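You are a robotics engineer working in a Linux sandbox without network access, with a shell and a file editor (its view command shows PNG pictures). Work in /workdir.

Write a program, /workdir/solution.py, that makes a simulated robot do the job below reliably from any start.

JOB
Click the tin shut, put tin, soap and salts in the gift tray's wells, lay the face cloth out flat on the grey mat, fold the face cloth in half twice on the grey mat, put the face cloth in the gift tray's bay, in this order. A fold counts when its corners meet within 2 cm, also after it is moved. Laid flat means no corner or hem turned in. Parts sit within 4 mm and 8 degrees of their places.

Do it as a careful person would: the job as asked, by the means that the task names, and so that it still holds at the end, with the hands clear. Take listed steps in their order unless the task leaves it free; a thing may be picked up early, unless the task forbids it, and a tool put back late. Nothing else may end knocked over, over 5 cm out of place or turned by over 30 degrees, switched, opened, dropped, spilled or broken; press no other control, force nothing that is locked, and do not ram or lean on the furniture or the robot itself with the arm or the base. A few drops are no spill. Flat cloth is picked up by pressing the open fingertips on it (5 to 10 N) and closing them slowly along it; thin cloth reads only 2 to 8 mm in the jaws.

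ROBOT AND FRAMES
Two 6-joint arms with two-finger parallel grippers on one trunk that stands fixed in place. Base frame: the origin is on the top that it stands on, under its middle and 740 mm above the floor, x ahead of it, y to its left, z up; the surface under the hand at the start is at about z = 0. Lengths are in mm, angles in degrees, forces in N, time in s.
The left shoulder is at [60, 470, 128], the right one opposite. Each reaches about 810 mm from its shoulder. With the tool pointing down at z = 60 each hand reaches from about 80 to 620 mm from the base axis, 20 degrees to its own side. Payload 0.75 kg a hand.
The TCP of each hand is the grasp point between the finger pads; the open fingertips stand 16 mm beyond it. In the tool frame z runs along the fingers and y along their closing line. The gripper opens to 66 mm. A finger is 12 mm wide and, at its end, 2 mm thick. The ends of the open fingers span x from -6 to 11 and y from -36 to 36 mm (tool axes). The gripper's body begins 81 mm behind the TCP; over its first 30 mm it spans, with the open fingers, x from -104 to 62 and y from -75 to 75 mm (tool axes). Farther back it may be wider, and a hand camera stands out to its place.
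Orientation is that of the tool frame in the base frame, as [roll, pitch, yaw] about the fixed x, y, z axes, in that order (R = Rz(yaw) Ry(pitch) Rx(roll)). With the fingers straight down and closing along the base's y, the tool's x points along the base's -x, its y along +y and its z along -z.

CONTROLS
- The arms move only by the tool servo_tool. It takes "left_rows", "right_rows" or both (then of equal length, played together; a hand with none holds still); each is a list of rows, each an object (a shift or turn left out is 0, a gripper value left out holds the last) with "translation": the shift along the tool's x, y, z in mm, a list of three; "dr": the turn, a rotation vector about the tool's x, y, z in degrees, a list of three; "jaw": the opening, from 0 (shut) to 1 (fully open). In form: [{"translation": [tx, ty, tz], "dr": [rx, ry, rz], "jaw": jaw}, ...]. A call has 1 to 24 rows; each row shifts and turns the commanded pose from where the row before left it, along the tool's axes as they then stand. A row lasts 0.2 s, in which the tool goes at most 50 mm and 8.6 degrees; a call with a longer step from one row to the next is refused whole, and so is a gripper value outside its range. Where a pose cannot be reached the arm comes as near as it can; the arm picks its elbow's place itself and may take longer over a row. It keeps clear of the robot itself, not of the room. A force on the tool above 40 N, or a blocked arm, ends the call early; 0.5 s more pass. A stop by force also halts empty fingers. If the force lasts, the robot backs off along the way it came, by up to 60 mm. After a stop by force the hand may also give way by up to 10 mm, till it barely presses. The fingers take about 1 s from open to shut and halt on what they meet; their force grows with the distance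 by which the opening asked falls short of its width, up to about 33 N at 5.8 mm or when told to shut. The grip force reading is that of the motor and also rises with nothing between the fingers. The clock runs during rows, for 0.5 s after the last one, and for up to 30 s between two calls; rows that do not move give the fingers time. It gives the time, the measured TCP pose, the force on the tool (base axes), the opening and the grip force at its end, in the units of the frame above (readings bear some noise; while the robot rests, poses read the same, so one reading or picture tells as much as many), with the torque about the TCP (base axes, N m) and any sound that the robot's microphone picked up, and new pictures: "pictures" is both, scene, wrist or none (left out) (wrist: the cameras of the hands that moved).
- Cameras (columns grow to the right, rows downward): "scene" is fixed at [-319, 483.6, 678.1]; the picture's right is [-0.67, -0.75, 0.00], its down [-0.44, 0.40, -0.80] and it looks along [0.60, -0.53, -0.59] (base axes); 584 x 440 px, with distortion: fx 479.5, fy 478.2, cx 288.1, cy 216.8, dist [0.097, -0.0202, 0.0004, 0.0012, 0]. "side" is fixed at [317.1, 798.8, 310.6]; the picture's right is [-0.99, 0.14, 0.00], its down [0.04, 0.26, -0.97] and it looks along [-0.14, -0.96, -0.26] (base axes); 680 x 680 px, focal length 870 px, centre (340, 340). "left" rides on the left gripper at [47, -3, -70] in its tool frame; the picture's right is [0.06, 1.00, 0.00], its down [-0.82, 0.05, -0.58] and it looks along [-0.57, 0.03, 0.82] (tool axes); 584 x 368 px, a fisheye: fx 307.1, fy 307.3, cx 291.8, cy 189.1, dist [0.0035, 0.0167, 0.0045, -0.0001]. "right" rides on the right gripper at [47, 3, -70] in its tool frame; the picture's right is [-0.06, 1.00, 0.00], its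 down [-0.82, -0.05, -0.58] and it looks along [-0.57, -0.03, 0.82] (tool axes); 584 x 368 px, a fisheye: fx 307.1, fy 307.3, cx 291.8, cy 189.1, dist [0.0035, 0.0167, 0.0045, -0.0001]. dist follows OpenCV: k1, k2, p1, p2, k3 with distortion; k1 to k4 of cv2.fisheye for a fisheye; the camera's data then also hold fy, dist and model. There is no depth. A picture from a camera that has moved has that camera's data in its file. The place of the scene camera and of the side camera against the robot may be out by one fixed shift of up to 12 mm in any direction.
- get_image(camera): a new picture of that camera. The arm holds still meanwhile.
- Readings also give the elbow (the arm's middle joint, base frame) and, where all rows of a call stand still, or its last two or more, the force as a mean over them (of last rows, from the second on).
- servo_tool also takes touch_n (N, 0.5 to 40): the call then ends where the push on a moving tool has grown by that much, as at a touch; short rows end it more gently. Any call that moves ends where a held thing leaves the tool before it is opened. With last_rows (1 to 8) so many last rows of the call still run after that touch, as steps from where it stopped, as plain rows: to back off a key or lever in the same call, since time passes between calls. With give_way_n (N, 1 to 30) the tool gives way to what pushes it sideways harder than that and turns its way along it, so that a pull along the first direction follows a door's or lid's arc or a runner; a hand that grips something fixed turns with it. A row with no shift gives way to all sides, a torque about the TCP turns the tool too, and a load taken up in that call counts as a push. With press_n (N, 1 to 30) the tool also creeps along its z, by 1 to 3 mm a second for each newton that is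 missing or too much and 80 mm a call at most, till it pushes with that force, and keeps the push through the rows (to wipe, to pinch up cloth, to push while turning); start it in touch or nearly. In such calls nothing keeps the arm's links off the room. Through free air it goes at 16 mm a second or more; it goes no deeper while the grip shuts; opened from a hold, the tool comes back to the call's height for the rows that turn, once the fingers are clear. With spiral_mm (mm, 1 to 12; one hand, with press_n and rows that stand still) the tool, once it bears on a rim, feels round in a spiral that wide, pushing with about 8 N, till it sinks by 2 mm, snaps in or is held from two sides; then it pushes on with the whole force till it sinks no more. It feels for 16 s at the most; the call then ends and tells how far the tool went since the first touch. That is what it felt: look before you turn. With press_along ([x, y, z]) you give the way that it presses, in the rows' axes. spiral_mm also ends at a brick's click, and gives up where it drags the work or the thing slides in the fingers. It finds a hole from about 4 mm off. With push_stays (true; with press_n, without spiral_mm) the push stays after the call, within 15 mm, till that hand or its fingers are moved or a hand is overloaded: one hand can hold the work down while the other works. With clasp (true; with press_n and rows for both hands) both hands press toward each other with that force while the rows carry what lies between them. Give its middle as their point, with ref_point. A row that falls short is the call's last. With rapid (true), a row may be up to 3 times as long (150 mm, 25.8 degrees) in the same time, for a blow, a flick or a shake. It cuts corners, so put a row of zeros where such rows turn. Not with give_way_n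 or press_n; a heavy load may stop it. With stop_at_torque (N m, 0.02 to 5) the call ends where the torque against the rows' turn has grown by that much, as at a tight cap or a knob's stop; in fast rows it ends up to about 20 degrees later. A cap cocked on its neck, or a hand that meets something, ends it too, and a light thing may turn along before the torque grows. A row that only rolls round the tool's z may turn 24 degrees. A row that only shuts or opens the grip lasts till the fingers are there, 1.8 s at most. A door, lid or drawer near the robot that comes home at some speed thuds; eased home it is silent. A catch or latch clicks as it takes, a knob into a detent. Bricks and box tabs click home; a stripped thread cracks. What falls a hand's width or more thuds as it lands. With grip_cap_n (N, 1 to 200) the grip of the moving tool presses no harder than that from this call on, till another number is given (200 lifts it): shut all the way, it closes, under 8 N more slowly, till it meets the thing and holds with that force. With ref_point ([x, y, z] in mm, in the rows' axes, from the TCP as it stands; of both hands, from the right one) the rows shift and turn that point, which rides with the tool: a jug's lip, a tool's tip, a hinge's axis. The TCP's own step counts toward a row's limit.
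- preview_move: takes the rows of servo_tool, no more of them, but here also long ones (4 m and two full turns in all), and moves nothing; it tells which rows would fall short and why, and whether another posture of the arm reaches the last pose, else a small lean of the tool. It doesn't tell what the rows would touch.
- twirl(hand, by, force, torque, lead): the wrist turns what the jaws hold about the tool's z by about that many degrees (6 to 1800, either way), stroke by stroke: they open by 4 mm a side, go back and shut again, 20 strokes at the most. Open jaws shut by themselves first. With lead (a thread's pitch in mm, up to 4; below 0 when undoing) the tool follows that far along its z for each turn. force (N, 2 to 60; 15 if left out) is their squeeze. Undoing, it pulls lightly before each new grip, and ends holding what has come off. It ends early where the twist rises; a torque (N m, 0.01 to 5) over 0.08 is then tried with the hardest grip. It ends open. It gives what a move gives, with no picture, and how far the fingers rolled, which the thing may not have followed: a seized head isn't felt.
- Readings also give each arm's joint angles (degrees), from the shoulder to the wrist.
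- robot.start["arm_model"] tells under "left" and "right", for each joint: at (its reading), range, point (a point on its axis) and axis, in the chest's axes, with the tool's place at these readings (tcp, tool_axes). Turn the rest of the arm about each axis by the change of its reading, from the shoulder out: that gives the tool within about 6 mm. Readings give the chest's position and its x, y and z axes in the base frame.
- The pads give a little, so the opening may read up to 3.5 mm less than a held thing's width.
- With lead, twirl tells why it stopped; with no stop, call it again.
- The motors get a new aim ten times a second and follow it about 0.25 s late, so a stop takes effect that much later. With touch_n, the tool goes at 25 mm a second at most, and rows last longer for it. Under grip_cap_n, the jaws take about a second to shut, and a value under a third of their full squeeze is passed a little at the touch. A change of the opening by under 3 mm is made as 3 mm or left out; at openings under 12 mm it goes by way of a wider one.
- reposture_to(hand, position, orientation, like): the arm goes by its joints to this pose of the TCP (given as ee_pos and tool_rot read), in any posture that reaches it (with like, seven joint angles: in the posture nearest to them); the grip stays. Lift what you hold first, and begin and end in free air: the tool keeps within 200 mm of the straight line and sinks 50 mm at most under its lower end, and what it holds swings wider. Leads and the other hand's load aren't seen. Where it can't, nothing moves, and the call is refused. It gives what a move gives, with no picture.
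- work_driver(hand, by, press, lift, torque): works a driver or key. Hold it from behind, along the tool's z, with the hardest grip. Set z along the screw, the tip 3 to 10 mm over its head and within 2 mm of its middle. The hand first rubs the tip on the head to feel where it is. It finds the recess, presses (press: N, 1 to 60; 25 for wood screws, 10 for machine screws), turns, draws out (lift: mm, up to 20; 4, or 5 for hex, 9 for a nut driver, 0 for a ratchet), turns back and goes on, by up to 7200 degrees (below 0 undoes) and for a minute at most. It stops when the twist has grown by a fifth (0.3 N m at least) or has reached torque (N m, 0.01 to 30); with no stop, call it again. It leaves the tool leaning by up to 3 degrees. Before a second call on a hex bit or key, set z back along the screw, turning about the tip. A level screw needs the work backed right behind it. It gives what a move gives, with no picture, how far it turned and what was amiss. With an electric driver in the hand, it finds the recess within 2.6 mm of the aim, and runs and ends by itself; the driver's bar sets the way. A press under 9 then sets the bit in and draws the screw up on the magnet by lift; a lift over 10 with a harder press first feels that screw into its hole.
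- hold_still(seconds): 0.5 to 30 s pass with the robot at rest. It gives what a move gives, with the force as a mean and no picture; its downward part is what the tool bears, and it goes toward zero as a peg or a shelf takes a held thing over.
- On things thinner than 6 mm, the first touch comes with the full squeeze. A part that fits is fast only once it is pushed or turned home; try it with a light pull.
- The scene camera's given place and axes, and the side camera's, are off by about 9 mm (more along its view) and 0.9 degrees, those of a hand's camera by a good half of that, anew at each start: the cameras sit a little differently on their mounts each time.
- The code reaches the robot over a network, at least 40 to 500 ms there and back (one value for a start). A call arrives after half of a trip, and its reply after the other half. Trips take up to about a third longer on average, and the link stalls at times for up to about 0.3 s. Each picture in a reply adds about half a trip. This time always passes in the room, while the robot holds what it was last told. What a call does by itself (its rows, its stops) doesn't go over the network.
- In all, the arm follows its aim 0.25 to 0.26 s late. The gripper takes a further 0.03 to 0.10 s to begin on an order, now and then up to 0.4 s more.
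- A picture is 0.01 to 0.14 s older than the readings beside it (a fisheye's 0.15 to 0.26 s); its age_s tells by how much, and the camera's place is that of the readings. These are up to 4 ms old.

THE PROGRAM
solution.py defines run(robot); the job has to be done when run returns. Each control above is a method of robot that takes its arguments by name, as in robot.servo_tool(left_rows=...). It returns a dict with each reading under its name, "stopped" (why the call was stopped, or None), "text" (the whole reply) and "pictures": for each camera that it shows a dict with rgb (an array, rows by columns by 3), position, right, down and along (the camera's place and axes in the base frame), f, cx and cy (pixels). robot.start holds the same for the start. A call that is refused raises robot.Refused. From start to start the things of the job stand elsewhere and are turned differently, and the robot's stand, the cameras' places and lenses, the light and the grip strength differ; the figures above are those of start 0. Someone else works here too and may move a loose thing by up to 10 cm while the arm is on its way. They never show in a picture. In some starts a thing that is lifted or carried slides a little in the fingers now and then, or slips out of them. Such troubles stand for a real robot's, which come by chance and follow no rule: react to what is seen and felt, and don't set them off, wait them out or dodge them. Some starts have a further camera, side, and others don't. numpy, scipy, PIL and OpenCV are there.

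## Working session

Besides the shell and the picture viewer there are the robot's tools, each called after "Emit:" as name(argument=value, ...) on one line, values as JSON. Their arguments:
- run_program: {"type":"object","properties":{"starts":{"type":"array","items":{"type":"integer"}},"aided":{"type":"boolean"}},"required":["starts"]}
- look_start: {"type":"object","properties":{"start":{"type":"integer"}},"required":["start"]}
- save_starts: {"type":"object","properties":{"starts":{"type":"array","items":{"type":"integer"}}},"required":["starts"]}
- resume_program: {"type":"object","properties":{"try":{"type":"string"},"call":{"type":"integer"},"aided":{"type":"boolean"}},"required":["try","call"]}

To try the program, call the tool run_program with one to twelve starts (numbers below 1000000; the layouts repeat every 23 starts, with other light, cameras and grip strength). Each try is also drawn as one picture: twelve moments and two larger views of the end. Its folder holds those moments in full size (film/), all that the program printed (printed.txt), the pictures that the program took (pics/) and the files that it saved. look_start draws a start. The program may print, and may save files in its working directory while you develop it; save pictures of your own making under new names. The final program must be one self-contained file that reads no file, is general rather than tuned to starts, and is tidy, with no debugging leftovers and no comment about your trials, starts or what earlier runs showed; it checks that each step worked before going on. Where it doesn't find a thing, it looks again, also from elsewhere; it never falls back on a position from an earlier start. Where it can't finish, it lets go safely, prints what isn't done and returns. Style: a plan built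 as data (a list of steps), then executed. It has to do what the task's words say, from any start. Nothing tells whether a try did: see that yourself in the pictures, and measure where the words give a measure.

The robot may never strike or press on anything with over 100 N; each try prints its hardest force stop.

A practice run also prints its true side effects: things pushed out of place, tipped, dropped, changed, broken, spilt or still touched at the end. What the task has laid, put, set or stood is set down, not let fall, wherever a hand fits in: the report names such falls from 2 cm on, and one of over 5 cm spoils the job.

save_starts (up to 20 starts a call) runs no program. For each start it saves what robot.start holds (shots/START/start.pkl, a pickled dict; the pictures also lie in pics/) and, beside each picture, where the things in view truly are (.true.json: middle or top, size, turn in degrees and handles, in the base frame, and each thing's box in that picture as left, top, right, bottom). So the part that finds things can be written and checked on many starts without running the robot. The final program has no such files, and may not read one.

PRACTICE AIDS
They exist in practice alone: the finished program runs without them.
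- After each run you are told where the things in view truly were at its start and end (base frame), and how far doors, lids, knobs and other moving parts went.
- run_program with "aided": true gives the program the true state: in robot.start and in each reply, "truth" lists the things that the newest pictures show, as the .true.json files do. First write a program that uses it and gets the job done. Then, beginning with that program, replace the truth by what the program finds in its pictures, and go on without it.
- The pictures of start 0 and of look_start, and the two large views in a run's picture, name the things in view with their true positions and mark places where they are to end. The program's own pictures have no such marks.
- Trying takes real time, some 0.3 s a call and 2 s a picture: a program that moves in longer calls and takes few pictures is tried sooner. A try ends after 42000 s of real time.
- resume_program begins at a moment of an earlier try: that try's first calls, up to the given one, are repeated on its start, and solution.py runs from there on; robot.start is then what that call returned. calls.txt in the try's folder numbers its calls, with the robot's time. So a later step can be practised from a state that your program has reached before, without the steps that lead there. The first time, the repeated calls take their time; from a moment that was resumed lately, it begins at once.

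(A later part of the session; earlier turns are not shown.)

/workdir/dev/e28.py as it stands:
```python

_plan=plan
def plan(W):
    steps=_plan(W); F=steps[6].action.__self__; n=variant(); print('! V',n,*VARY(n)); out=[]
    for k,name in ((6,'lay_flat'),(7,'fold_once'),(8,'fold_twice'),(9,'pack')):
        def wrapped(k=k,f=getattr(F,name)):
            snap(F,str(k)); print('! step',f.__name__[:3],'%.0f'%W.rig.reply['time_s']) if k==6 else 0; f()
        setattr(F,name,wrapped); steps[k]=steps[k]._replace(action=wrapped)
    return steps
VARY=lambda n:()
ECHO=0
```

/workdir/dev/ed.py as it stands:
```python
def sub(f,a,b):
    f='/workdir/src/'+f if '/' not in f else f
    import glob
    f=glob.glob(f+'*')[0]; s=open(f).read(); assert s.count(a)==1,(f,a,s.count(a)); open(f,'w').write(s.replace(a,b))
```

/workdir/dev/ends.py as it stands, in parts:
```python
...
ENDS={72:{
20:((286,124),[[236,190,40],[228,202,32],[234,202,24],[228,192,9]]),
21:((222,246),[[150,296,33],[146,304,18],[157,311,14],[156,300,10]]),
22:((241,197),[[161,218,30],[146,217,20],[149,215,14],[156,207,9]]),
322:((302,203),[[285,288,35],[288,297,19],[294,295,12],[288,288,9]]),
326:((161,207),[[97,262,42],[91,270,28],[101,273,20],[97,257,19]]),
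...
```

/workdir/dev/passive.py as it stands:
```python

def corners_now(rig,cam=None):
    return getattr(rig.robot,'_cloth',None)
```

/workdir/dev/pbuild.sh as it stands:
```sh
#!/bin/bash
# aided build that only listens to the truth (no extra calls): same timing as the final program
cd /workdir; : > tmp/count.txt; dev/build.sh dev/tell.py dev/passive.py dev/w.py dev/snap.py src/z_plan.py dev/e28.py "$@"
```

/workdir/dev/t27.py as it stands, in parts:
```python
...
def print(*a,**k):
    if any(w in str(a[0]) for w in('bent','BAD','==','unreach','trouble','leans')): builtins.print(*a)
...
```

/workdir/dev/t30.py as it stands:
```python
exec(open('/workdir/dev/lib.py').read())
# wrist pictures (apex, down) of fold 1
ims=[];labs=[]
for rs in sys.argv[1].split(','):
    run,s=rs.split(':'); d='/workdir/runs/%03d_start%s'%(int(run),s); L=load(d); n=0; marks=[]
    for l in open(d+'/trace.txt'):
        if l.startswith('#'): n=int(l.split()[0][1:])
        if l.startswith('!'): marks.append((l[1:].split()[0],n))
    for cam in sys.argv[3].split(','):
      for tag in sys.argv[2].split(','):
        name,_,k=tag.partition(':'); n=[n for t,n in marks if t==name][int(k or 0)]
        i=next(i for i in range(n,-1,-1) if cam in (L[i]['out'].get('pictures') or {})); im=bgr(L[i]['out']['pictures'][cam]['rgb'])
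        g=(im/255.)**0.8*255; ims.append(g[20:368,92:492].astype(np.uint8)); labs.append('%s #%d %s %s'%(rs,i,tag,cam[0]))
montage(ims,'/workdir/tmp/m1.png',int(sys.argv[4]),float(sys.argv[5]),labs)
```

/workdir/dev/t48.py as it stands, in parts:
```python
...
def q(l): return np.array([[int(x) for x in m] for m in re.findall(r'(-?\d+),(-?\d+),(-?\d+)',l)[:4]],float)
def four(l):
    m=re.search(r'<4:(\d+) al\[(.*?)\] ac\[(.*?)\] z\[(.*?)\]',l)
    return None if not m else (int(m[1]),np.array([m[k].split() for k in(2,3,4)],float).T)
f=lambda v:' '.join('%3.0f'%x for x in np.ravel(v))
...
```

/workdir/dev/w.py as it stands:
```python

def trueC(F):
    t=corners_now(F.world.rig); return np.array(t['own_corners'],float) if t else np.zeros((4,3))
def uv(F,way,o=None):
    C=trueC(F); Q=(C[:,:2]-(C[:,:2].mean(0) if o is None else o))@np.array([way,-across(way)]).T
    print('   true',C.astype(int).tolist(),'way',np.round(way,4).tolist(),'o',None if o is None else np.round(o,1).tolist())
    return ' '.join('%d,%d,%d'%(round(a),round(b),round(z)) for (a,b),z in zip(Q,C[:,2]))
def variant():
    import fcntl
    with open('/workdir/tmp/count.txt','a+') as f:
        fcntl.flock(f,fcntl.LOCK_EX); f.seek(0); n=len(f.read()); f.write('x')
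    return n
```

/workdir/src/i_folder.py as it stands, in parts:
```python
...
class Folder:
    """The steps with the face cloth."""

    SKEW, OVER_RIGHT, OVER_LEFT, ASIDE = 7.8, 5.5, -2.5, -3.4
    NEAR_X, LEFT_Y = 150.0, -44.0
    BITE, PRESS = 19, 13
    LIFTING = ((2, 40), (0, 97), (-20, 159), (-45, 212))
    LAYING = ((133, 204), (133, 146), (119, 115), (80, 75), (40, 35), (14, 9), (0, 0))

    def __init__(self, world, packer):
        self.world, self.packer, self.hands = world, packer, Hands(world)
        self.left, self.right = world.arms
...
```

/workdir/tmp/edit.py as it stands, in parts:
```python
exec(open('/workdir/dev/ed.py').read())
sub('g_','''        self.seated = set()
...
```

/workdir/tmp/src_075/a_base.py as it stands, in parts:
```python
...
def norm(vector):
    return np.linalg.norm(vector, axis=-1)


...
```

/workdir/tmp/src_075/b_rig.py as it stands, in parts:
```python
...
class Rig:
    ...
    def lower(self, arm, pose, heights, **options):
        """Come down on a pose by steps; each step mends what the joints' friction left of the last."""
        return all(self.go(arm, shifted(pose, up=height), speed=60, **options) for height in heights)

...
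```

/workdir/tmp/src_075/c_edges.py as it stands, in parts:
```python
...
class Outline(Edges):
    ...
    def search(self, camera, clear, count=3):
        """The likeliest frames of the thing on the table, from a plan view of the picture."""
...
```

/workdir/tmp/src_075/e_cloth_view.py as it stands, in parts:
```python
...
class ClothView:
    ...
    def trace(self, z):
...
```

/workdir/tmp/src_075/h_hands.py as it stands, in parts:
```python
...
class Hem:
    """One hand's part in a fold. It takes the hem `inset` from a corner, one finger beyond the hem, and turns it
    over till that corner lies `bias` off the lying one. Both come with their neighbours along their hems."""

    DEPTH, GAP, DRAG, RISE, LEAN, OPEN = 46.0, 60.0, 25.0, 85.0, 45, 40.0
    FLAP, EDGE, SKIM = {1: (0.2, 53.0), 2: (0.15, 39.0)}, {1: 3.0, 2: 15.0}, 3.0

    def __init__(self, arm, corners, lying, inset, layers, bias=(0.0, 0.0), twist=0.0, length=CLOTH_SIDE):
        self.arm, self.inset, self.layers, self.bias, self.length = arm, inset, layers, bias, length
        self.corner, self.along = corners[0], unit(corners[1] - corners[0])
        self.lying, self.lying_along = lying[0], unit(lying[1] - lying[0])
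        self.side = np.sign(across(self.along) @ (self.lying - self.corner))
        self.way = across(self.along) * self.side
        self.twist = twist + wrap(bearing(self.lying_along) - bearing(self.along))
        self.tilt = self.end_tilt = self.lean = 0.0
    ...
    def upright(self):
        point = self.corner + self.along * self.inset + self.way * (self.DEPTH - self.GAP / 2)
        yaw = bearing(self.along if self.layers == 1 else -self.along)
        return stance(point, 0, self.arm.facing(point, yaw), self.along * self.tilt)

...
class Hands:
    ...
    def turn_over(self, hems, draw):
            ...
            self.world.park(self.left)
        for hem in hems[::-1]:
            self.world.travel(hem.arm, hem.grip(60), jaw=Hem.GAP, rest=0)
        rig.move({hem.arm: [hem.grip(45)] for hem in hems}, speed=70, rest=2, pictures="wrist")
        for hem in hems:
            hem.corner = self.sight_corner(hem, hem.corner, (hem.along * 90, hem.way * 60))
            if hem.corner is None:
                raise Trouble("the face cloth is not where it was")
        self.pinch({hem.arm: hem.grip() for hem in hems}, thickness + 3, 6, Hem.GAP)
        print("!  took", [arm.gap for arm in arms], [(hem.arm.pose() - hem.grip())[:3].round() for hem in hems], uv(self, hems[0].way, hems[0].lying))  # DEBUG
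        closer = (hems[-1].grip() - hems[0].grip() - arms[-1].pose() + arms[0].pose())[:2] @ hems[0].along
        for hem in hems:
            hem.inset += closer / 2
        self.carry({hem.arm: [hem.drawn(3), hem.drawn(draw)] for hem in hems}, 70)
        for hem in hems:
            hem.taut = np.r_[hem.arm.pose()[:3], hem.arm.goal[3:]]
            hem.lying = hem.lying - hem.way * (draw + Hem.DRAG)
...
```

```bash
cd /workdir && cat > dev/t102.py <<'E'
import sys,re,glob,numpy as np
exec(open('/workdir/dev/t48.py').read().split('import os')[0])
rows=[]
for run in sys.argv[1:]:
  for d in sorted(glob.glob('/workdir/runs/%03d_*'%int(run)),key=lambda d:int(d.split('start')[1])):
    S=open(d+'/trace.txt').read()
    for k,B in enumerate(S.split('!  op ')[1:]):
        L=B.split('\n'); name=L[0].split()[0]; g=lambda t:[l for l in L if l.startswith('!  '+t)][0]
        try: P=q(L[0].split('|')[1]); K,H,R=(q(g(t).split('|')[1]) for t in('took','held','free'))
        except IndexError: continue
        pre=B.split('!  took')[0]; stop='STOP' if 'force' in pre.lower() and 'stop' in pre.lower() else 'miss' if 'missed' in pre else ''
        calls=[l for l in pre.split('\n') if l.startswith('#')]; F=re.search(r'F\[(.*?)\]',calls[-1])[1]
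        rows.append((name,k,'%-5s %s/%d c0%s d%s|%4.1f %s F%s|took %s %s|held %s|free d%s %s %d'%(name,d.split('start')[1],k,f(P[0,:2]),f((P[0]-P[1])[:2]),float(g('took').split()[2]),f(np.array(re.search(r'\[(.*?)\]',g('took'))[1].split(),float)),f(np.array(F.split(),float)),f(K[0]-P[0]),f(K[1]-P[1]),f(H[0]-H[1]),f((R[0]-R[1])[:2]),stop,len(calls))))
for r in sorted(rows): print(r[2])
E
python3 dev/t102.py 77
```

```text
base  419/0 c0  1  16 d-11   7| 9.6   2   3   4 F  1   3   9|took  -6  13   9  -1   8  25|held -17  10 -28|free d -6   9  3
base  426/0 c0 -3   8 d -9   7| 7.5   1   4   4 F -0   1   9|took  -7  21   7  -9   8  10|held  -9  20 -11|free d -6   8  3
base  425/1 c0 -1   5 d -5   7| 6.8  -0   5   5 F -0   1   9|took  -3  15   4   3   5  25|held -17  12 -31|free d -4   7  3
base  420/2 c0  1  10 d -3   6| 7.5   0   5   6 F -1   0   8|took   0  12   6  -3  10  12|held  -1   6 -18|free d -1   6  3
base  423/2 c0 -2   3 d -2   5| 8.0   1   4   5 F  1   2   9|took   4   9   3  -1   7   2|held   2   6  -7|free d -2   7  3
base  415/3 c0 -1  14 d -7   9| 8.4   2   4   6 F -1   1   8|took   3  10  14  -1  12  25|held  -8   7 -17|free d -5   6  3
base  417/3 c0  0   5 d -8  13| 8.4   3   2   6 F -1  -0  10|took  -7  12   5   0   9  29|held -17  17 -29|free d -6  13  3
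base  422/4 c0 -1   2 d -4   5| 8.0   1   5   5 F  2   3   6|took  -5  15  15   4  12  28|held -16   7 -15|free d -2   3  3
base  416/5 c0  3  10 d -1   9| 7.5   1   4   4 F  0   2   8|took   5   8   4   0   6   4|held   3  11  -6|free d -1   9  3
base  424/5 c0  0   9 d -6   9| 8.7   1   5   5 F -0   3   7|took  -6  23   0  -7  11  14|held  -8  19 -16|free d -4   9  3
base  418/6 c0  2  10 d -7   6| 8.1   0   5   5 F -0   3   7|took  -4  19  19   1  10  21|held -11  13  -5|free d -6   4  3
base  421/6 c0 -2   8 d -4   4| 7.7   2   5   5 F -0   3  10|took  -7  17  14  -1  14  24|held -13   8 -11|free d -3   5  3
d39   417/0 c0  0   9 d-15  14| 6.9   1   3   6 F -0   2  10|took  12  12  24  13  15  21|held  -7  17  -5|free d-11  16  3
d39   418/0 c0  5  15 d-11   8| 8.1  -0   5   5 F -1   1   9|took -12  11   3  -2   3  23|held -18  17 -24|free d-10   9  3
d39   426/1 c0  0   8 d -6   9| 9.0   0   3   3 F -2   0   8|took  -7  14   6 -11   9  19|held  -3  13 -14|free d -4  14  3
d39   416/2 c0  2  10 d -4   7| 7.4   2   1   4 F  1  -0   8|took  -7   8   4   5   5  27|held -17   9 -27|free d -4   8  3
d39   425/2 c0  1   3 d -4   6| 7.5   0   3   5 F  0   1   7|took -14  13   2   4   4  26|held -28  17 -29|free d -4   6  3
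d39   420/3 c0  2  10 d -2   6|10.9   1   5   6 F  1   3  10|took  -2   6   6  -5   8  12|held   1   4 -14|free d -3   6  3
d39   421/3 c0 -4  11 d -5   7| 6.2   2   2   5 F  1   0   8|took   9   2  20  17   7  26|held  -5   2 -11|free d -1   3  3
d39   415/4 c0 -1  11 d -4   6|10.6   1   4   5 F  0   2   8|took -11  10   5  -7  10  20|held -10   8 -20|free d -4   6  3
d39   419/4 c0 -1  11 d -4   5| 8.1   2   3   4 F  0   1   9|took -12  13   5   4   5  26|held -23  13 -25|free d -4   5  3
d39   422/5 c0 -1  -1 d -4   2|20.1   1   2   4 F  0   0   7|took -16  11  12 -14   7  17|held  -5   6 -18|free d -3   5 miss 3
d39   423/6 c0  0   1 d  0   3| 9.0   2   3   5 F -1   3   9|took  -3   6   7  -4   8  12|held  -1   3  -9|free d -2   3  3
d39   424/6 c0 -2   9 d -6   9| 7.3   1   4   5 F -0   1   9|took  -1   3  27  -3   5  28|held  -6   7  -7|free d -4   7  3
d53   415/0 c0 -1  16 d-10   9| 7.2   1   3   5 F -0   2   8|took   4  25   0 -10  11   1|held   0  25 -13|free d -6  12  3
d53   416/0 c0  4  12 d-10   9| 8.2  -1   2   4 F -1  -2  11|took  -6  16   5 -10   9   5|held  -6  15  -7|free d -8  11  3
d53   421/1 c0 -4  12 d -2   7| 8.1   5   7   5 F -1   0  10|took  23   5   3   0  15   9|held  19  -3 -18|free d -1   8  4
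d53   422/1 c0 -3   2 d -5   5| 8.4   1   4   4 F -1   1   9|took  -4  26   9  -4  11   9|held  -5  19  -4|free d -5   6  3
d53   419/2 c0  0  16 d -6   9| 8.8   2   4   4 F -1  -1   9|took  -4  17   2   0   8  21|held -13  18 -24|free d -5   6  3
d53   424/2 c0 -4  11 d -6  10| 8.2   2   3   4 F -0   0   8|took  -2  23   1  -3   9   4|held  -6  24 -10|free d -6   9  3
d53   418/3 c0  3  14 d -8   9| 8.9  -1   2   5 F -1  -2   8|took   1  18  14 -10  13  13|held   1  15  -3|free d -6   9  3
d53   423/4 c0 -4   4 d -5   6| 8.3   2   4   5 F -1   3   9|took  10  10   4   2   7   7|held   1   8 -10|free d  0   5  3
d53   426/4 c0 -1  11 d -5  11| 7.3   2   4   4 F -0   1   9|took  -5  21   7  -1  10  12|held -11  22 -12|free d -5   8  3
d53   417/5 c0 -1   4 d -6  12| 8.1   1   4   5 F  0   4   9|took  -3  16   5  -1  10  22|held -11  16 -22|free d -6  11  3
d53   425/5 c0  0   3 d -4   6| 8.1  -1   2   4 F  0   1   6|took  -7  27   1  -1   6   8|held -11  27  -9|free d -4   7  3
d53   420/6 c0  1  10 d -2   6| 9.2  -0   4   6 F -2   1  10|took   9   9   3   2   8   2|held   5   8  -6|free d  3   5  3
f11   422/0 c0 -2   5 d -5   7| 8.0   2   6   4 F -0   3  13|took  -3  20  14   0  14  14|held -10  14  -7|free d -5   5  3
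f11   423/0 c0 -3   6 d-11   8| 7.7   4   6   6 F  0   3  13|took  -1  13   2   3   5  21|held -17  16 -25|free d -4   6  3
f11   417/1 c0  0   8 d-13  14| 9.3   3   7   4 F -4  -2  17|took   5  11   7   6  10  27|held -26  12 -26|free d -7  12 STOP 4
f11   424/1 c0 -3  13 d -5  12|55.4   2   0   4 F  1   3   4|took  -4   1   0  -3   2   0|held  -6  10  -8|free d -6  10 STOP 5
f11   418/2 c0  4  16 d -8  11| 7.4   0   8   5 F -3   1  15|took   3  18  11  -5  11  14|held  -1  19 -11|free d -8  11  3
f11   416/3 c0  2  10 d -4   8| 6.6   3   6   3 F -1   2  12|took   1  16   8  -6  16   9|held   1   8  -9|free d -2   9 STOP 5
f11   426/3 c0 -1  17 d -4  13|53.4   3  -2   3 F  2   3   3|took  -9   2   0  -8   4  -4|held  -3  11  -9|free d -3  11 STOP 5
f11   421/4 c0 -2   7 d -1   3| 7.7   3   6   4 F -2   1  13|took  -8  26   2  -4  11   6|held  -4  18  -9|free d -3   6  3
f11   425/4 c0 -1   6 d -4  10| 8.3   1   6   4 F -4   1  16|took  -7  28   3  -6  25  12|held  -8  13 -15|free d -4   7  3
f11   419/5 c0 -1  12 d -5   5|55.9   2  -0   3 F -0   1   1|took  -2   1   0  -2   2   2|held  -4   4  -8|free d -4   4 STOP 5
f11   420/5 c0  1  11 d -4   6| 7.5   4   9   5 F -0   4  14|took   6  13   6  -2  12   5|held   2   6  -9|free d  0   7 STOP 4
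f11   415/6 c0 -1  12 d -5   6|11.4   4   7   5 F -2   2  12|took  -5  17   6   0  12  18|held -10   9 -21|free d -4   6 STOP 4
in42  425/0 c0  1   6 d -9   7| 7.5   1   3   6 F -1   1   6|took   2  10   5  11   5  28|held -21  10 -33|free d -3   6  3
in42  416/1 c0  4  11 d -8   9| 8.2   1   4   5 F  1   1  10|took   7   6   6  10   7  29|held -17   6 -30|free d -3   7  3
in42  420/1 c0  2  13 d -7   9| 8.5   1   4   7 F  0   0  11|took   7   6   3  16   5  26|held -19  10 -32|free d -4   6  3
in42  415/2 c0 -4  16 d -7  10| 7.6  -0   4   5 F -2   0   8|took   7  15  13   0   6   9|held  -1  19  -1|free d -6   9  3
in42  421/2 c0 -4  10 d -4   6| 7.0   3   4   4 F  0   5  10|took   0  21   1   0   9   3|held  -8  20  -8|free d -4   7  3
in42  419/3 c0  1  14 d -5   7| 9.1   2   2   4 F -1   1  10|took  -2  12   8   4   7  25|held -21   9 -28|free d -3   6  3
in42  422/3 c0 -2   2 d -4   5| 8.2   2   4   5 F  0   2   8|took  -4  14   5  -3   8   6|held  -6  12  -5|free d -3   5  3
in42  424/4 c0 -2   7 d -6   7| 7.5   1   6   5 F -1   0   9|took   6  18   0   1   5   4|held  -3  20  -9|free d -4   9  3
in42  418/5 c0  4  10 d -7   5| 8.1   1   7   6 F  0   3   9|took   1  14   6   4  12  25|held -12   6 -20|free d -5   6  3
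in42  423/5 c0 -1   4 d  0   6| 7.8   1   4   5 F -1   3   9|took  10   4   1   2   7   3|held   7   2  -6|free d  2   4  3
in42  417/6 c0  2   3 d -5  11| 8.4   3   3   6 F  0   1  10|took   1   9   3   3   6  25|held -18  13 -30|free d -3   9  3
in42  426/6 c0  0   7 d -4   8| 7.9   1   3   4 F -1   2   7|took   8   5   1  -6  11   8|held  10   4  -8|free d -3   8  3
sw13  421/0 c0 -2   9 d -8   4| 4.2   2   2   6 F  2   2   7|took   8   9   0   2   5  -3|held  -3   6  -9|free d -2   7  3
sw13  424/0 c0  2  12 d-11   9| 4.1  -0  -0   6 F -1  -1   8|took   5   6   0  -6   2  -2|held  -5  14 -13|free d -6  12  3
sw13  418/1 c0  7  15 d -9   9| 5.2  -0   5   7 F -1  -1  10|took   5   6   0   2   5   3|held  -5  11  -4|free d -7  12  3
sw13  419/1 c0 -1  16 d -6   9| 6.2   1  -0   4 F -2  -2  13|took  -6  10   0   4   2  25|held -20  17 -27|free d -8   9  3
sw13  426/2 c0  0  11 d -5  12| 6.5   3   1   4 F -1   2   8|took  -5  17   1  17  24  34|held -34   5 -29|free d -4  13 STOP 4
sw13  423/3 c0 -2   5 d -3   7| 6.9   2   2   6 F  0  -1  10|took  -6  11   0  -8  14   6|held  -2   2 -15|free d -4   6  3
sw13  425/3 c0  2   3 d -6   6| 4.2  -0   2   5 F  0  -2   8|took   3   6   0   2   4  10|held -12  11 -17|free d -5  10  3
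sw13  417/4 c0 -2   4 d -6  12| 6.0  -0   1   5 F -1  -1   9|took  -4  10   0   8   5  25|held -21  19 -26|free d -5  13  3
sw13  420/4 c0  3   9 d -4   6| 8.5   0   2   7 F -1  -2  11|took  -5  10   0  -8  11  12|held  -4   4 -18|free d -4   6  3
sw13  415/5 c0 -2  11 d -5   6| 8.4   1   2   6 F  1  -2  10|took  -5  11   0  -7  10  10|held  -4   5 -19|free d -6   6  3
sw13  416/6 c0  3  11 d -2   9| 8.7  -0   1   4 F -2  -1  11|took  -5   5   0 -10   6   6|held   1   7 -10|free d -4   8  3
sw13  422/6 c0 -1   1 d -3   5|60.0   2   1  36 F  0  -0   4|took   0   0   0   0   0   0|held  -3   5  -6|free d -3   5 miss 2
sw2   420/0 c0  3  14 d-12   9| 7.8   1   3   6 F -0  -1  10|took  -1  12   9  -3   9  23|held -12  10 -27|free d -6   7  3
sw2   415/1 c0 -3  16 d -8  11| 8.7   0   5   5 F -1   2  11|took   3  19  11  -5  10   6|held  -1  21  -2|free d -6  15  3
sw2   423/1 c0 -3   4 d -3   6| 7.6   2   4   6 F  1   4  10|took   2  10   2  -2   9   8|held  -2   7 -14|free d -2   6  3
sw2   417/2 c0  0   5 d -7  13| 8.4   1   2   5 F -0  -2  12|took  -9  13   2   5   7  28|held -19  18 -31|free d -6  13  3
sw2   422/2 c0 -2   3 d -4   6| 8.4   2   4   5 F -2  -1  10|took  -8  19   8  -9  14   9|held  -3  11  -7|free d -3   6  3
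sw2   424/3 c0 -4  10 d -8  10|10.0   1   3   5 F -0   3   8|took  -6  16   0  -5  10   7|held  -9  17 -13|free d -6   8  3
sw2   416/4 c0  1  10 d -3   9| 7.2   1   3   5 F -0   0   9|took   3  10   5  -5  10   9|held   5   9 -11|free d  0   9  3
sw2   418/4 c0  2  13 d -8   8| 7.8   0   4   6 F -1   2   9|took  -2  15  18   2  11  23|held -13  10 -12|free d -7   6  3
sw2   421/5 c0 -4   9 d -4   5| 7.7   2   4   5 F  0   2   8|took  -6  17   0  -8  11   8|held  -2   9 -15|free d -3   5  3
sw2   426/5 c0 -1   6 d -7   7| 8.2   2   4   4 F -0   3   9|took   1  14   0  -7  10   8|held   1  12 -18|free d -4   9  3
sw2   419/6 c0 -2  10 d -4   4| 7.5   3   3   5 F  2   4   8|took  -3  18   4  -7  14   9|held  -2   7 -15|free d -2   6  3
sw2   425/6 c0  1   1 d -5   5| 7.8  -0   5   6 F  1   5  11|took  15   7   0  -7  10  10|held  17   1 -16|free d -3   6  3
```

```bash
cd /workdir; sed -i 's/g\[20:368,92:492\]/g[0:348,92:492]/' dev/t30.py; python3 dev/t30.py 76:404,76:413,74:368,74:386 done:1,wiped,square right 3 1.0
```

```text
(no output)
```

View /workdir/tmp/m1.png

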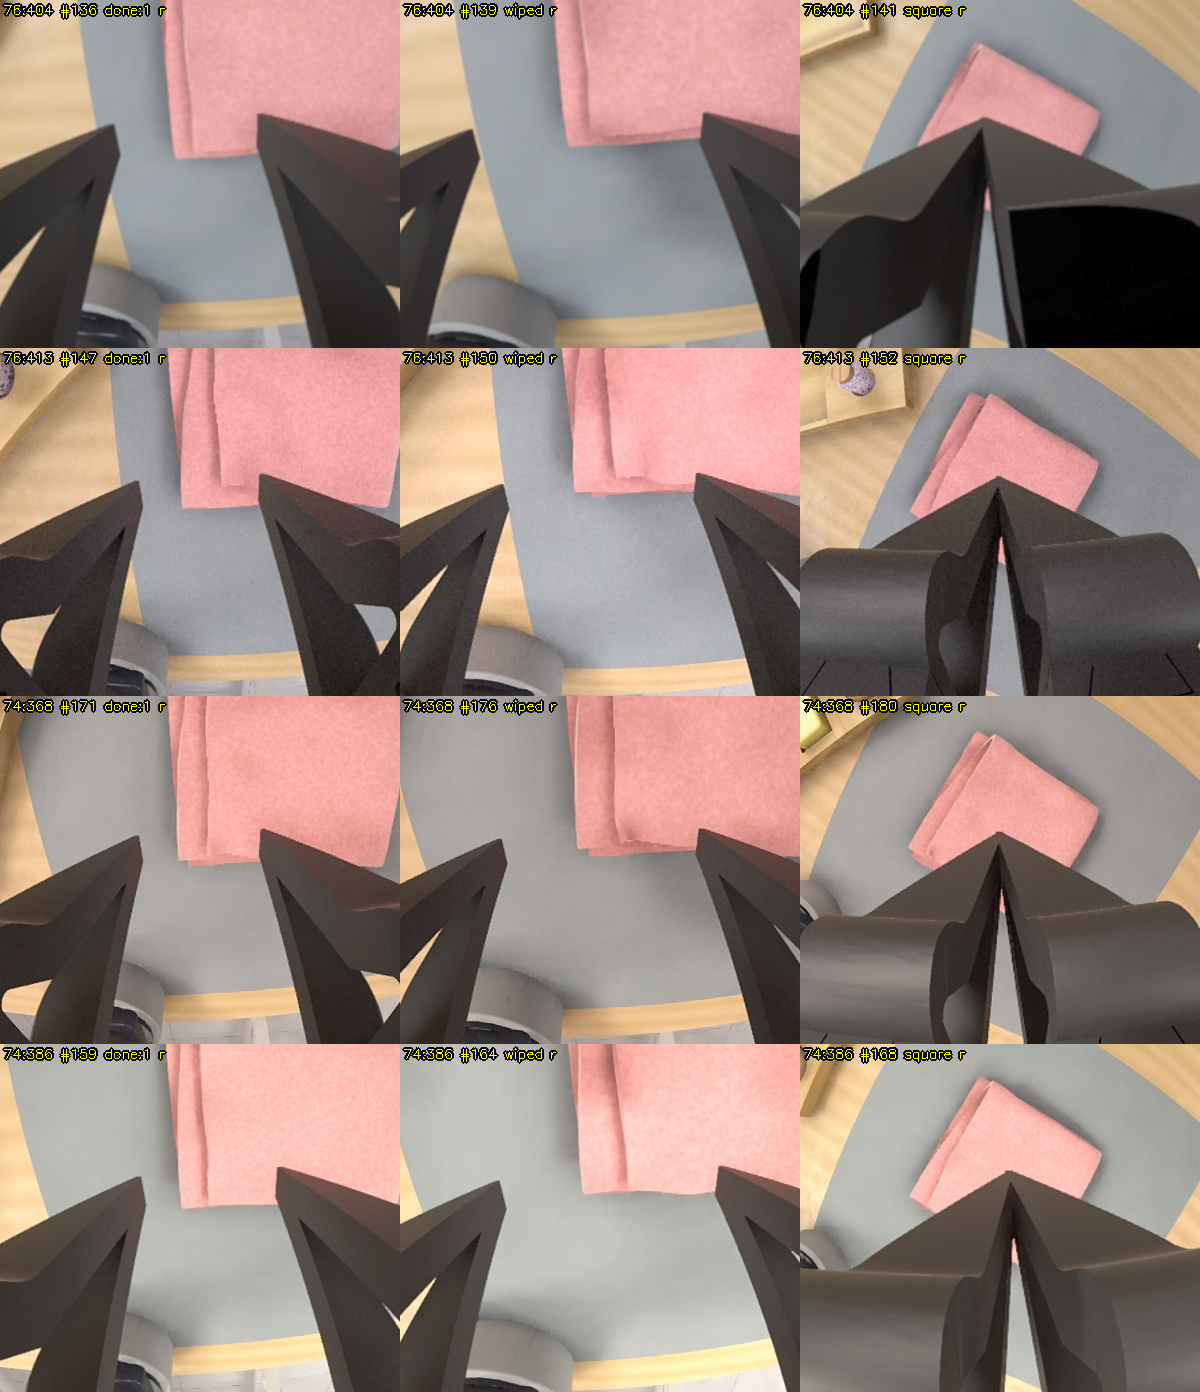

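```bash
cd /workdir && cat > dev/t103.py <<'E'
import sys,re,glob,numpy as np
exec(open('/workdir/dev/t48.py').read().split('import os')[0])
print('lay start|draw tiltL leanL etL tiltR leanR etR|sheet y|gaps|tookL tookR|taut c1 c2 (rel lying)|seenL seenR|apexlen|down c1 c2|done R(s,x) L(s,x)|strip')
rows=[];X=[]
for run in sys.argv[1:]:
  for d in sorted(glob.glob('/workdir/runs/%03d_*'%int(run)),key=lambda d:int(d.split('start')[1])):
    S=open(d+'/trace.txt').read(); s=int(d.split('start')[1])
    if '!  plan' not in S: continue
    B='!  plan'+S.split('!  plan')[1]; T=[l[1:].strip() for l in B.split('\n') if l.startswith('!')]; G=lambda t:[l for l in T if l.startswith(t)]; g=lambda t:G(t)[0]
    tail=lambda l:q(l.split('<')[0].split(']')[-1]); num=lambda l:np.array(re.findall(r'-?\d+\.?\d*',l),float)
    try: P,K,U,A,N,D=(tail(g(t)) for t in('plan','took','taut','apex','down','done'))
    except IndexError: continue
    pl=num(g('plan').split(']')[0]); k=num(g('took').rsplit(']',1)[0]); c=[num(l) for l in G('corner')]; ta=num(g('taut').rsplit(']',1)[0])
    if len(pl)<7 or min(map(len,c))<2: continue
    a,b=D[1]-D[0],D[2]-D[3]; al=num(g('apex').split(']')[0]); st=num(g('strip'))
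    rows.append((s%23,s,'%2d %s|%s|%4.0f|%s|%s|%s|%s|%s|%s|%s|%s'%(s%23,s,f(pl),ta[1],f(k[:2]),f(k[2:]),f([(U[1]-U[0])[:2],(U[2]-U[3])[:2]]),f([c[2],c[3]]),f(al),f([(N[1]-N[0])[:2],(N[2]-N[3])[:2]]),f([a[1],a[0],b[1],b[0]]),f(st[[1,3]]))))
for r in sorted(rows): print(r[2])
E
python3 dev/t103.py 71 74 76 77
```

```text
lay start|draw tiltL leanL etL tiltR leanR etR|sheet y|gaps|tookL tookR|taut c1 c2 (rel lying)|seenL seenR|apexlen|down c1 c2|done R(s,x) L(s,x)|strip
 0 368| 37  12  45   4   0  45   8| -44|  4   8| -2  -4   5  -3   2   2|-243   6 -237  -8| -4   3   2   7| 40  42|-59  10 -54  -1|  9   5   3 -13|143 138
 0 414| 34  12  45   4   0  45   8| -43|  5   9| -7  -6   4  -4   1   2|-246   7 -239  -8| -0   7   3   9| 42  44|-55  10 -57  -3| 12  11   6 -11|140 138
 1 300| 35   8  45   8   0  45   8| -12|  4   9| -4  -8   3  -4   1   2|-244   4 -241 -10| -3   8  -3   5| 41  40|-59  14 -58  -1| 13  11   9 -14|141 138
 1 415| 37   4  45   4   8  45   8| -12|  4   8| -7  -4   2  -3   3   2|-240   4 -239  -7|  4   5  -0   9| 43  42|-55  11 -62  -3| 10   9   7  -8|140 137
 2 278| 43   8  45   4   4  45   8| -26|  4   7| -7  -4   5  -3   4   4|-245   4 -240  -9|  2   5  -6   9| 41  42|-57  10 -59  -5|  5   6   3  -5|139 139
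 2 416| 49  12  45   4   0  45   8| -31|  4   8| -6  -6   5  -5   2   3|-247   9 -240  -3|  0   1  -0   2| 37  43|-57  12 -54  -1| 11  10   7 -11|140 139
 3 279| 35  16  45   4   0  45   8| -62|  6   9| -0 -11   3  -1   3   3|-244  16 -243  -5| -4   2  -3   2| 39  42|-58  18 -59  -4| 10   9   6 -11|141 138
 3 371| 35  16  45   4   0  45   8| -54|  5   8| -5  -7   3  -3   1   3|-243   9 -241  -5| -4   6  -1  10| 40  43|-57  15 -54   1| 13  11   8 -13|139 138
 3 417| 36  16  45   4   0  45   8| -52|  5   8| -9  -8   3  -3   1   3|-244   7 -240  -4|  1   7  -2  12| 41  41|-57  12 -54  -2| 17  13   9 -13|139 137
 4 372| 37  16  45   4   0  45   8| -54|  4   8| -6  -8   0  -4   2  -0|-242  13 -239  -4| -2   6   4   2| 43  44|-58   8 -59  -2|  9   7   7 -12|141 141
 4 418| 37  16  45   4   0  45   8| -54|  4   7| -4  -9   1  -4   3  -1|-242  15 -239  -1| -0   8   5   7| 43  46|-63  15 -58   0| 11   9   7 -13|141 137
 5 304| 40   4  45   4   8  45   8|  45|  4   8| -5  -4   4  -2   4   3|-246  11 -241  -1| -4   3  -2   2| 40  42|-62  13 -62   0| 10   6   8 -10|141 140
 5 419| 39   4  45   4   8  45   8|  32|  8   8| -7  -4   5  -3   5   4|-245  14 -241   2| -6   3   2   2| 37  42|-62  16 -59   2| 10   7   9 -11|143 140
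 6 305| 68  20  45   4   0  45   8| -44|  4   7| -5  -8   5  -5   2   4|-246  22 -237   4| -2   2  10  11| 41  40|-62  19 -55  -1|  9   4   9 -10|139 139
 6 420| 40   8  45   4   4  45   8| -29|  4   9| -5  -5   4  -5   4   4|-246   9 -240  -4|  2   1   3   5| 38  38|-55  17 -57  -3| 13   9   6 -11|142 142
 7 375| 34  12  45   4   0  45   8| -48|  5   8| -4  -5   3  -3   2   2|-243  12 -239  -2| -6   8   1   9| 40  43|-60  13 -54   1|  9   6   6 -11|141 137
 7 421| 36  12  45   4   4  45   8| -44|  4   8| -5  -4   3  -3   1   2|-245  16 -237   2| -2   6   2   5| 44  44|-59  15 -56  -2|  7   4   4  -9|140 138
 8 284| 34   8  45   4   4  45   8| -24|  4   9| -5  -5   4  -3   1   2|-245   8 -241  -6| -2   6  -3   9| 41  43|-56   7 -58  -1|  9   8   4 -11|141 141
 8 422| 35   8  45   4   4  45   8| -24|  4   9| -7  -5   4  -4   2   2|-245   3 -239 -11|  5   9  -2  12| 42  43|-58   7 -60  -4|  6   7   3  -8|140 140
 9 377| 34  16  45   4   0  45   8| -55|  4   8| -3  -7   5  -4   1   3|-245  11 -236  -8| -3   3  -1   6| 42  42|-59  14 -55  -5|  9   6   3 -10|139 137
 9 423| 30  20  45   4   0  45   4| -66|  4   7| -5  -8   5  -3   2   3|-243  12 -238  -8|  3   6   4  14| 42  43|-58  14 -55  -5| 11   7   4 -14|141 139
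10 286| 36   4  45   4   8  45   8| -18|  4   8| -7  -6   3  -3   3   3|-244   7 -243  -7| -1   6  -2   8| 40  42|-56  14 -60   1| 13  10   7 -13|140 138
10 424| 39   4  45   4   8  45   8| -11|  5   8| -5  -4   3  -3   4   3|-245   7 -243  -7| -2   2  -4   5| 40  41|-55  12 -63  -3| 10   9   7 -10|141 140
11 287| 32  20  45   4   0  45   8| -64|  5   9| -5  -8   3  -3   1   1|-245  10 -236  -5| -1   9   2   9| 44  42|-55  12 -57  -2| 14  10   6 -16|141 139
11 379| 35  16  45   4   0  45   8| -54|  4   8| -4  -7   2  -4   2   0|-246   8 -239  -5|  1   5   0   8| 42  43|-55   8 -57  -4|  9   7   3 -10|140 137
11 425| 28  16  45   4   0  45   8| -61|  4   6| -5  -7   3  -2   2   1|-244  12 -236  -3| -0   4   2   6| 44  44|-59  13 -54  -2|  9   7   5 -11|140 139
12 380| 36  16  45   4   0  45   8| -53|  4   7| -4  -7   4  -3   0   2|-238  15 -241   3| -3   2   8   2| 38  48|-59  14 -52   4| 12  22   8   1|139 144
12 403| 35  20  45   4   0  45   8| -64|  4   9| -3 -12   3  -4   0   2|-244  20 -242   4| -4   5   2   4| 41  44|-53  12 -54   0| 12  13   9 -10|141 140
12 426| 29  16  45   4   0  45   8| -55|  5   8| -5  -7   3  -3   2   2|-244  15 -239   2|  3   9   2  11| 42  43|-55   9 -57  -1|  9   7   5  -8|139 139
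13 404| 37  16  45   4   0  45   8| -54|  4   8| -6  -6   4  -3   2   5|-246  18 -237   0| -0   5   1  10| 42  42|-57  18 -57  -2| 10  12   6 -11|140 142
14 290| 37   4  45   4   8  45   8| -11|  4   9| -7  -5   4  -2   3   6|-244   6 -241  -8| -3   6  -9   6| 39  40|-53  13 -60  -5|  9   7   6  -8|139 142
14 382| 38   8  45   4   4  45   8| -27|  4   6| -5  -4   4  -4   2   5|-245   8 -239  -8| -0   1   1   2| 39  40|-54  13 -57  -4| 10   9   4 -11|141 141
14 405| 48   8  45   4   4  45   8| -30|  4   9| -6  -5   5  -3   2   5|-247   6 -237  -1| -0   1  -6  14| 42  38|-52  12 -58  -3| 10   8  10 -11|138 140
15 291| 36   8  45   4   4  45   8| -18|  4   8| -6  -5   3  -3   3   3|-245  11 -238   0| -1   6   1   8| 39  40|-57  15 -56   0| 10   7   5 -12|141 138
15 406| 33   8  45   4   4  45   8| -29|  4   7| -3  -5   4  -4   3   4|-244  15 -241   1| -4   2   2   6| 39  43|-55  17 -55   2| 11  10   7 -11|142 141
16 292| 34   4  45   4   8  45   8| -10|  5   6| -5  -2   2  -4   3   0|-238  10 -239  -5| -0  -2   0  -4| 42  48|-59   9 -61  -2|  5   4   3  -6|140 136
17 385| 40  16  45   4   0  45   4| -57|  4   9| -6  -7   3  -5   2   2|-242   5 -238 -10|  3   3   0   6| 43  43|-56  13 -59  -4| 12  10   8 -11|140 142
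17 408| 37  16  45   4   0  45   8| -65|  4   8| -5  -7   3  -5   3   2|-243   8 -240  -8|  1   7   6  10| 42  45|-59  16 -57  -1| 15  11   7 -15|141 139
18 386| 36   8  45   4   8  45   8| -32|  4   9| -4  -5   4  -4   3   4|-243   7 -237  -8| -3   4  -5   6| 40  43|-52  13 -55  -2|  9   8   3 -11|140 138
18 409| 40   8  45   4   4  45   8| -30|  4   9| -4  -6   3  -2   2   4|-243  13 -237  -3| -5   1   0   2| 42  42|-54  17 -58  -3|  9   8   6 -12|141 139
19 295| 92  12  45   4   0  45   8| -43|  4   6| -4  -5   5  -3   2   4|-247  13 -235  -9|  2   3   1   7| 42  42|-59  14 -59   0| 11  11   7  -8|140 142
19 410| 92  12  45   4   0  45   8| -40|  5   8| -7  -6   5  -4   2   3|-247  12 -241  -6|  1   5   3  11| 41  43|-58  16 -56   0| 12  13   9  -9|138 139
20 411| 39   4  45   4   8  45   8|  18|  4   5| -6  -3   5  -4   5   3|-244   5 -243  -8|  0   2  -0   4| 40  42|-56  13 -66  -7|  9   9   6 -11|139 140
21 389| 91  12  45   8   4  45   8| -34|  4   8| -6  -5   6  -3   2   5|-248  12 -238  -4| -2   7  -6   8| 38  38|-55  16 -54  -2| 12  11   6  -9|139 140
21 412| 94  12  45   4   4  45   8| -40|  4   8| -6  -5   6  -3   1   6|-246  17 -240   0| -4   2  -4  11| 39  38|-54  19 -53   1| 13  13   7  -9|139 140
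22 390| 63  16  45   4   0  45   8| -57|  4   8| -3  -5   6  -2   1   3|-249  11 -240  -5| -0  -0  -2   6| 39  40|-60  14 -53  -1|  9  10   6  -6|139 141
22 413| 60  16  45   4   0  45   8| -65|  4   6| -1 -10   6  -1   3   4|-248  15 -239  -7|  2   2  -3   6| 38  41|-56  20 -53  -6| 11  11   6  -8|139 139
```

```bash
cd /workdir && cat > dev/t104.py <<'E'
import sys,re,glob,numpy as np,itertools
exec(open('/workdir/dev/t48.py').read().split('import os')[0]); exec(open('/workdir/dev/ends.py').read())
vec=lambda Q:np.r_[(Q[:2].mean(0)-Q[2:].mean(0)),(Q[0]-Q[1]),(Q[2]-Q[3])]
def cor(v): m,A,B=v[...,:2],v[...,2:4],v[...,4:]; return np.stack([m+A/2,m-A/2,B/2,-B/2],-2)
def mx(v): Q=cor(v); return np.linalg.norm(Q[...,:,None,:]-Q[...,None,:,:],axis=-1).max((-1,-2))
def data(runs):
    M,B=[],[]
    for r in runs:
        if r in ENDS:
            for s,(m,C) in ENDS[r].items():
                C=np.array(C,float); o=C[:,:2].mean(0)-m; a=np.arctan2(o[1],o[0])-np.pi/4
                al=np.array([np.cos(a),np.sin(a)]); ac=np.array([al[1],-al[0]]); B.append(vec((C[:,:2]-C[:,:2].mean(0))@np.array([al,ac]).T))
            continue
        for d in sorted(glob.glob('/workdir/runs/%03d_*'%r)):
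            T=[l[1:].strip() for l in open(d+'/trace.txt') if l.startswith('!')]
            for tag,X in(('wiped',M),('bay',B)):
                l=[four(l) for l in T if l.startswith(tag)]
                if l and l[-1]: X.append(vec(l[-1][1][:,:2]))
    return np.array(M),np.array(B)
if __name__=='__main__':
    M,B=data(list(map(int,sys.argv[1:]))); print('p t A B'); print('mat',len(M),M.mean(0),M.std(0),(mx(M)<=20).mean()); print('bay',len(B),B.mean(0),B.std(0),(mx(B)<=20).mean())
    rng=np.random.default_rng(0); J=lambda X:(X[None]+rng.normal(0,1.3,(150,)+X.shape)).reshape(-1,6); m,b=J(M),J(B)
    def ev(p,t,s,u):
        d=np.r_[p,t,s,s+u,s,s-u]; return (mx(m+d)<=20).mean(),(mx(b+d)<=20).mean()
    print('now',np.round(np.array(ev(0,0,0,0))*100))
    res=sorted(((np.prod(ev(*k)),k) for k in itertools.product((-3,-1.5,0,1.5),(-1.5,0,1.5,3),(-2,-1,0,1),(-6,-4,-2,0))),reverse=True)
    for r,k in res[:10]: print('p t skew over',k,'%.3f'%r,np.round(np.array(ev(*k))*100))
    for k in [(0,0,0,-2),(0,0,0,-4),(0,1.5,0,0),(0,1.5,0,-2)]: print(k,np.round(np.array(ev(*k))*100))
E
python3 dev/t104.py 71 76 72 73 75
```

```text
p t A B
mat 24 [ -3.1   1.8 -11.4   5.5   6.9   8.7] [2.6 3.2 3.6 3.3 2.2 3.1] 0.9166666666666666
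bay 60 [ 1.3 -4.2 -8.3  6.  10.2 -0.3] [4.2 4.7 3.7 4.7 3.7 5.7] 0.9166666666666666
now [92. 86.]
p t skew over (0, 3, -2, 0) 0.855 [91. 94.]
p t skew over (0, 1.5, -2, -2) 0.850 [91. 94.]
p t skew over (0, 3, -2, -2) 0.849 [90. 95.]
p t skew over (-1.5, 3, -2, 0) 0.847 [89. 96.]
p t skew over (0, 1.5, -2, 0) 0.842 [91. 93.]
p t skew over (0, 3, -1, 0) 0.842 [90. 93.]
p t skew over (-1.5, 3, -2, -2) 0.841 [88. 95.]
p t skew over (0, 1.5, -1, -2) 0.839 [91. 92.]
p t skew over (-1.5, 1.5, -2, 0) 0.839 [89. 94.]
p t skew over (0, 1.5, -1, 0) 0.838 [92. 91.]
(0, 0, 0, -2) [89. 88.]
(0, 0, 0, -4) [81. 85.]
(0, 1.5, 0, 0) [91. 89.]
(0, 1.5, 0, -2) [88. 90.]
```

```bash
cd /workdir && cat > /tmp/e.py <<'E'
exec(open('/workdir/dev/ed.py').read())
sub('h_','''    DEPTH, GAP, DRAG, RISE, LEAN, OPEN = 46.0, 60.0, 25.0, 85.0, 45, 40.0
    FLAP, EDGE, SKIM = {1: (0.2, 53.0), 2: (0.15, 39.0)}, {1: 3.0, 2: 15.0}, 3.0
''','''    GAP, DRAG, RISE, LEAN, OPEN, SKIM = 60.0, 25.0, 85.0, 45, 40.0, 3.0
    DEPTH, PRESS, EDGE = {1: 46.0, 2: 43.0}, {1: 6.0, 2: 3.5}, {1: 3.0, 2: 15.0}  # by the number of layers
    FLAP = {1: (0.2, 53.0), 2: (0.15, 36.5)}
''')
sub('h_','self.way * (self.DEPTH - self.GAP / 2)','self.way * (self.DEPTH[self.layers] - self.GAP / 2)')
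sub('h_','thickness + 3, 6, Hem.GAP)','thickness + 3, Hem.PRESS[hems[0].layers], Hem.GAP)')
sub('i_','7.8, 5.5, -2.5, -3.4','7.4, 5.0, -3.0, -1.9')
E
python3 /tmp/e.py; grep -n "DEPTH\|PRESS" src/*.py; dev/pbuild.sh
```

```text
src/h_hands.py:10:    DEPTH, PRESS, EDGE = {1: 46.0, 2: 43.0}, {1: 6.0, 2: 3.5}, {1: 3.0, 2: 15.0}  # by the number of layers
src/h_hands.py:24:        point = self.corner + self.along * self.inset + self.way * (self.DEPTH[self.layers] - self.GAP / 2)
src/h_hands.py:273:        self.pinch({hem.arm: hem.grip() for hem in hems}, thickness + 3, Hem.PRESS[hems[0].layers], Hem.GAP)
src/i_folder.py:10:    BITE, PRESS = 19, 13
src/i_folder.py:291:        hands.pinch({arm: grip}, 14, self.PRESS, FULL_GAP)
```

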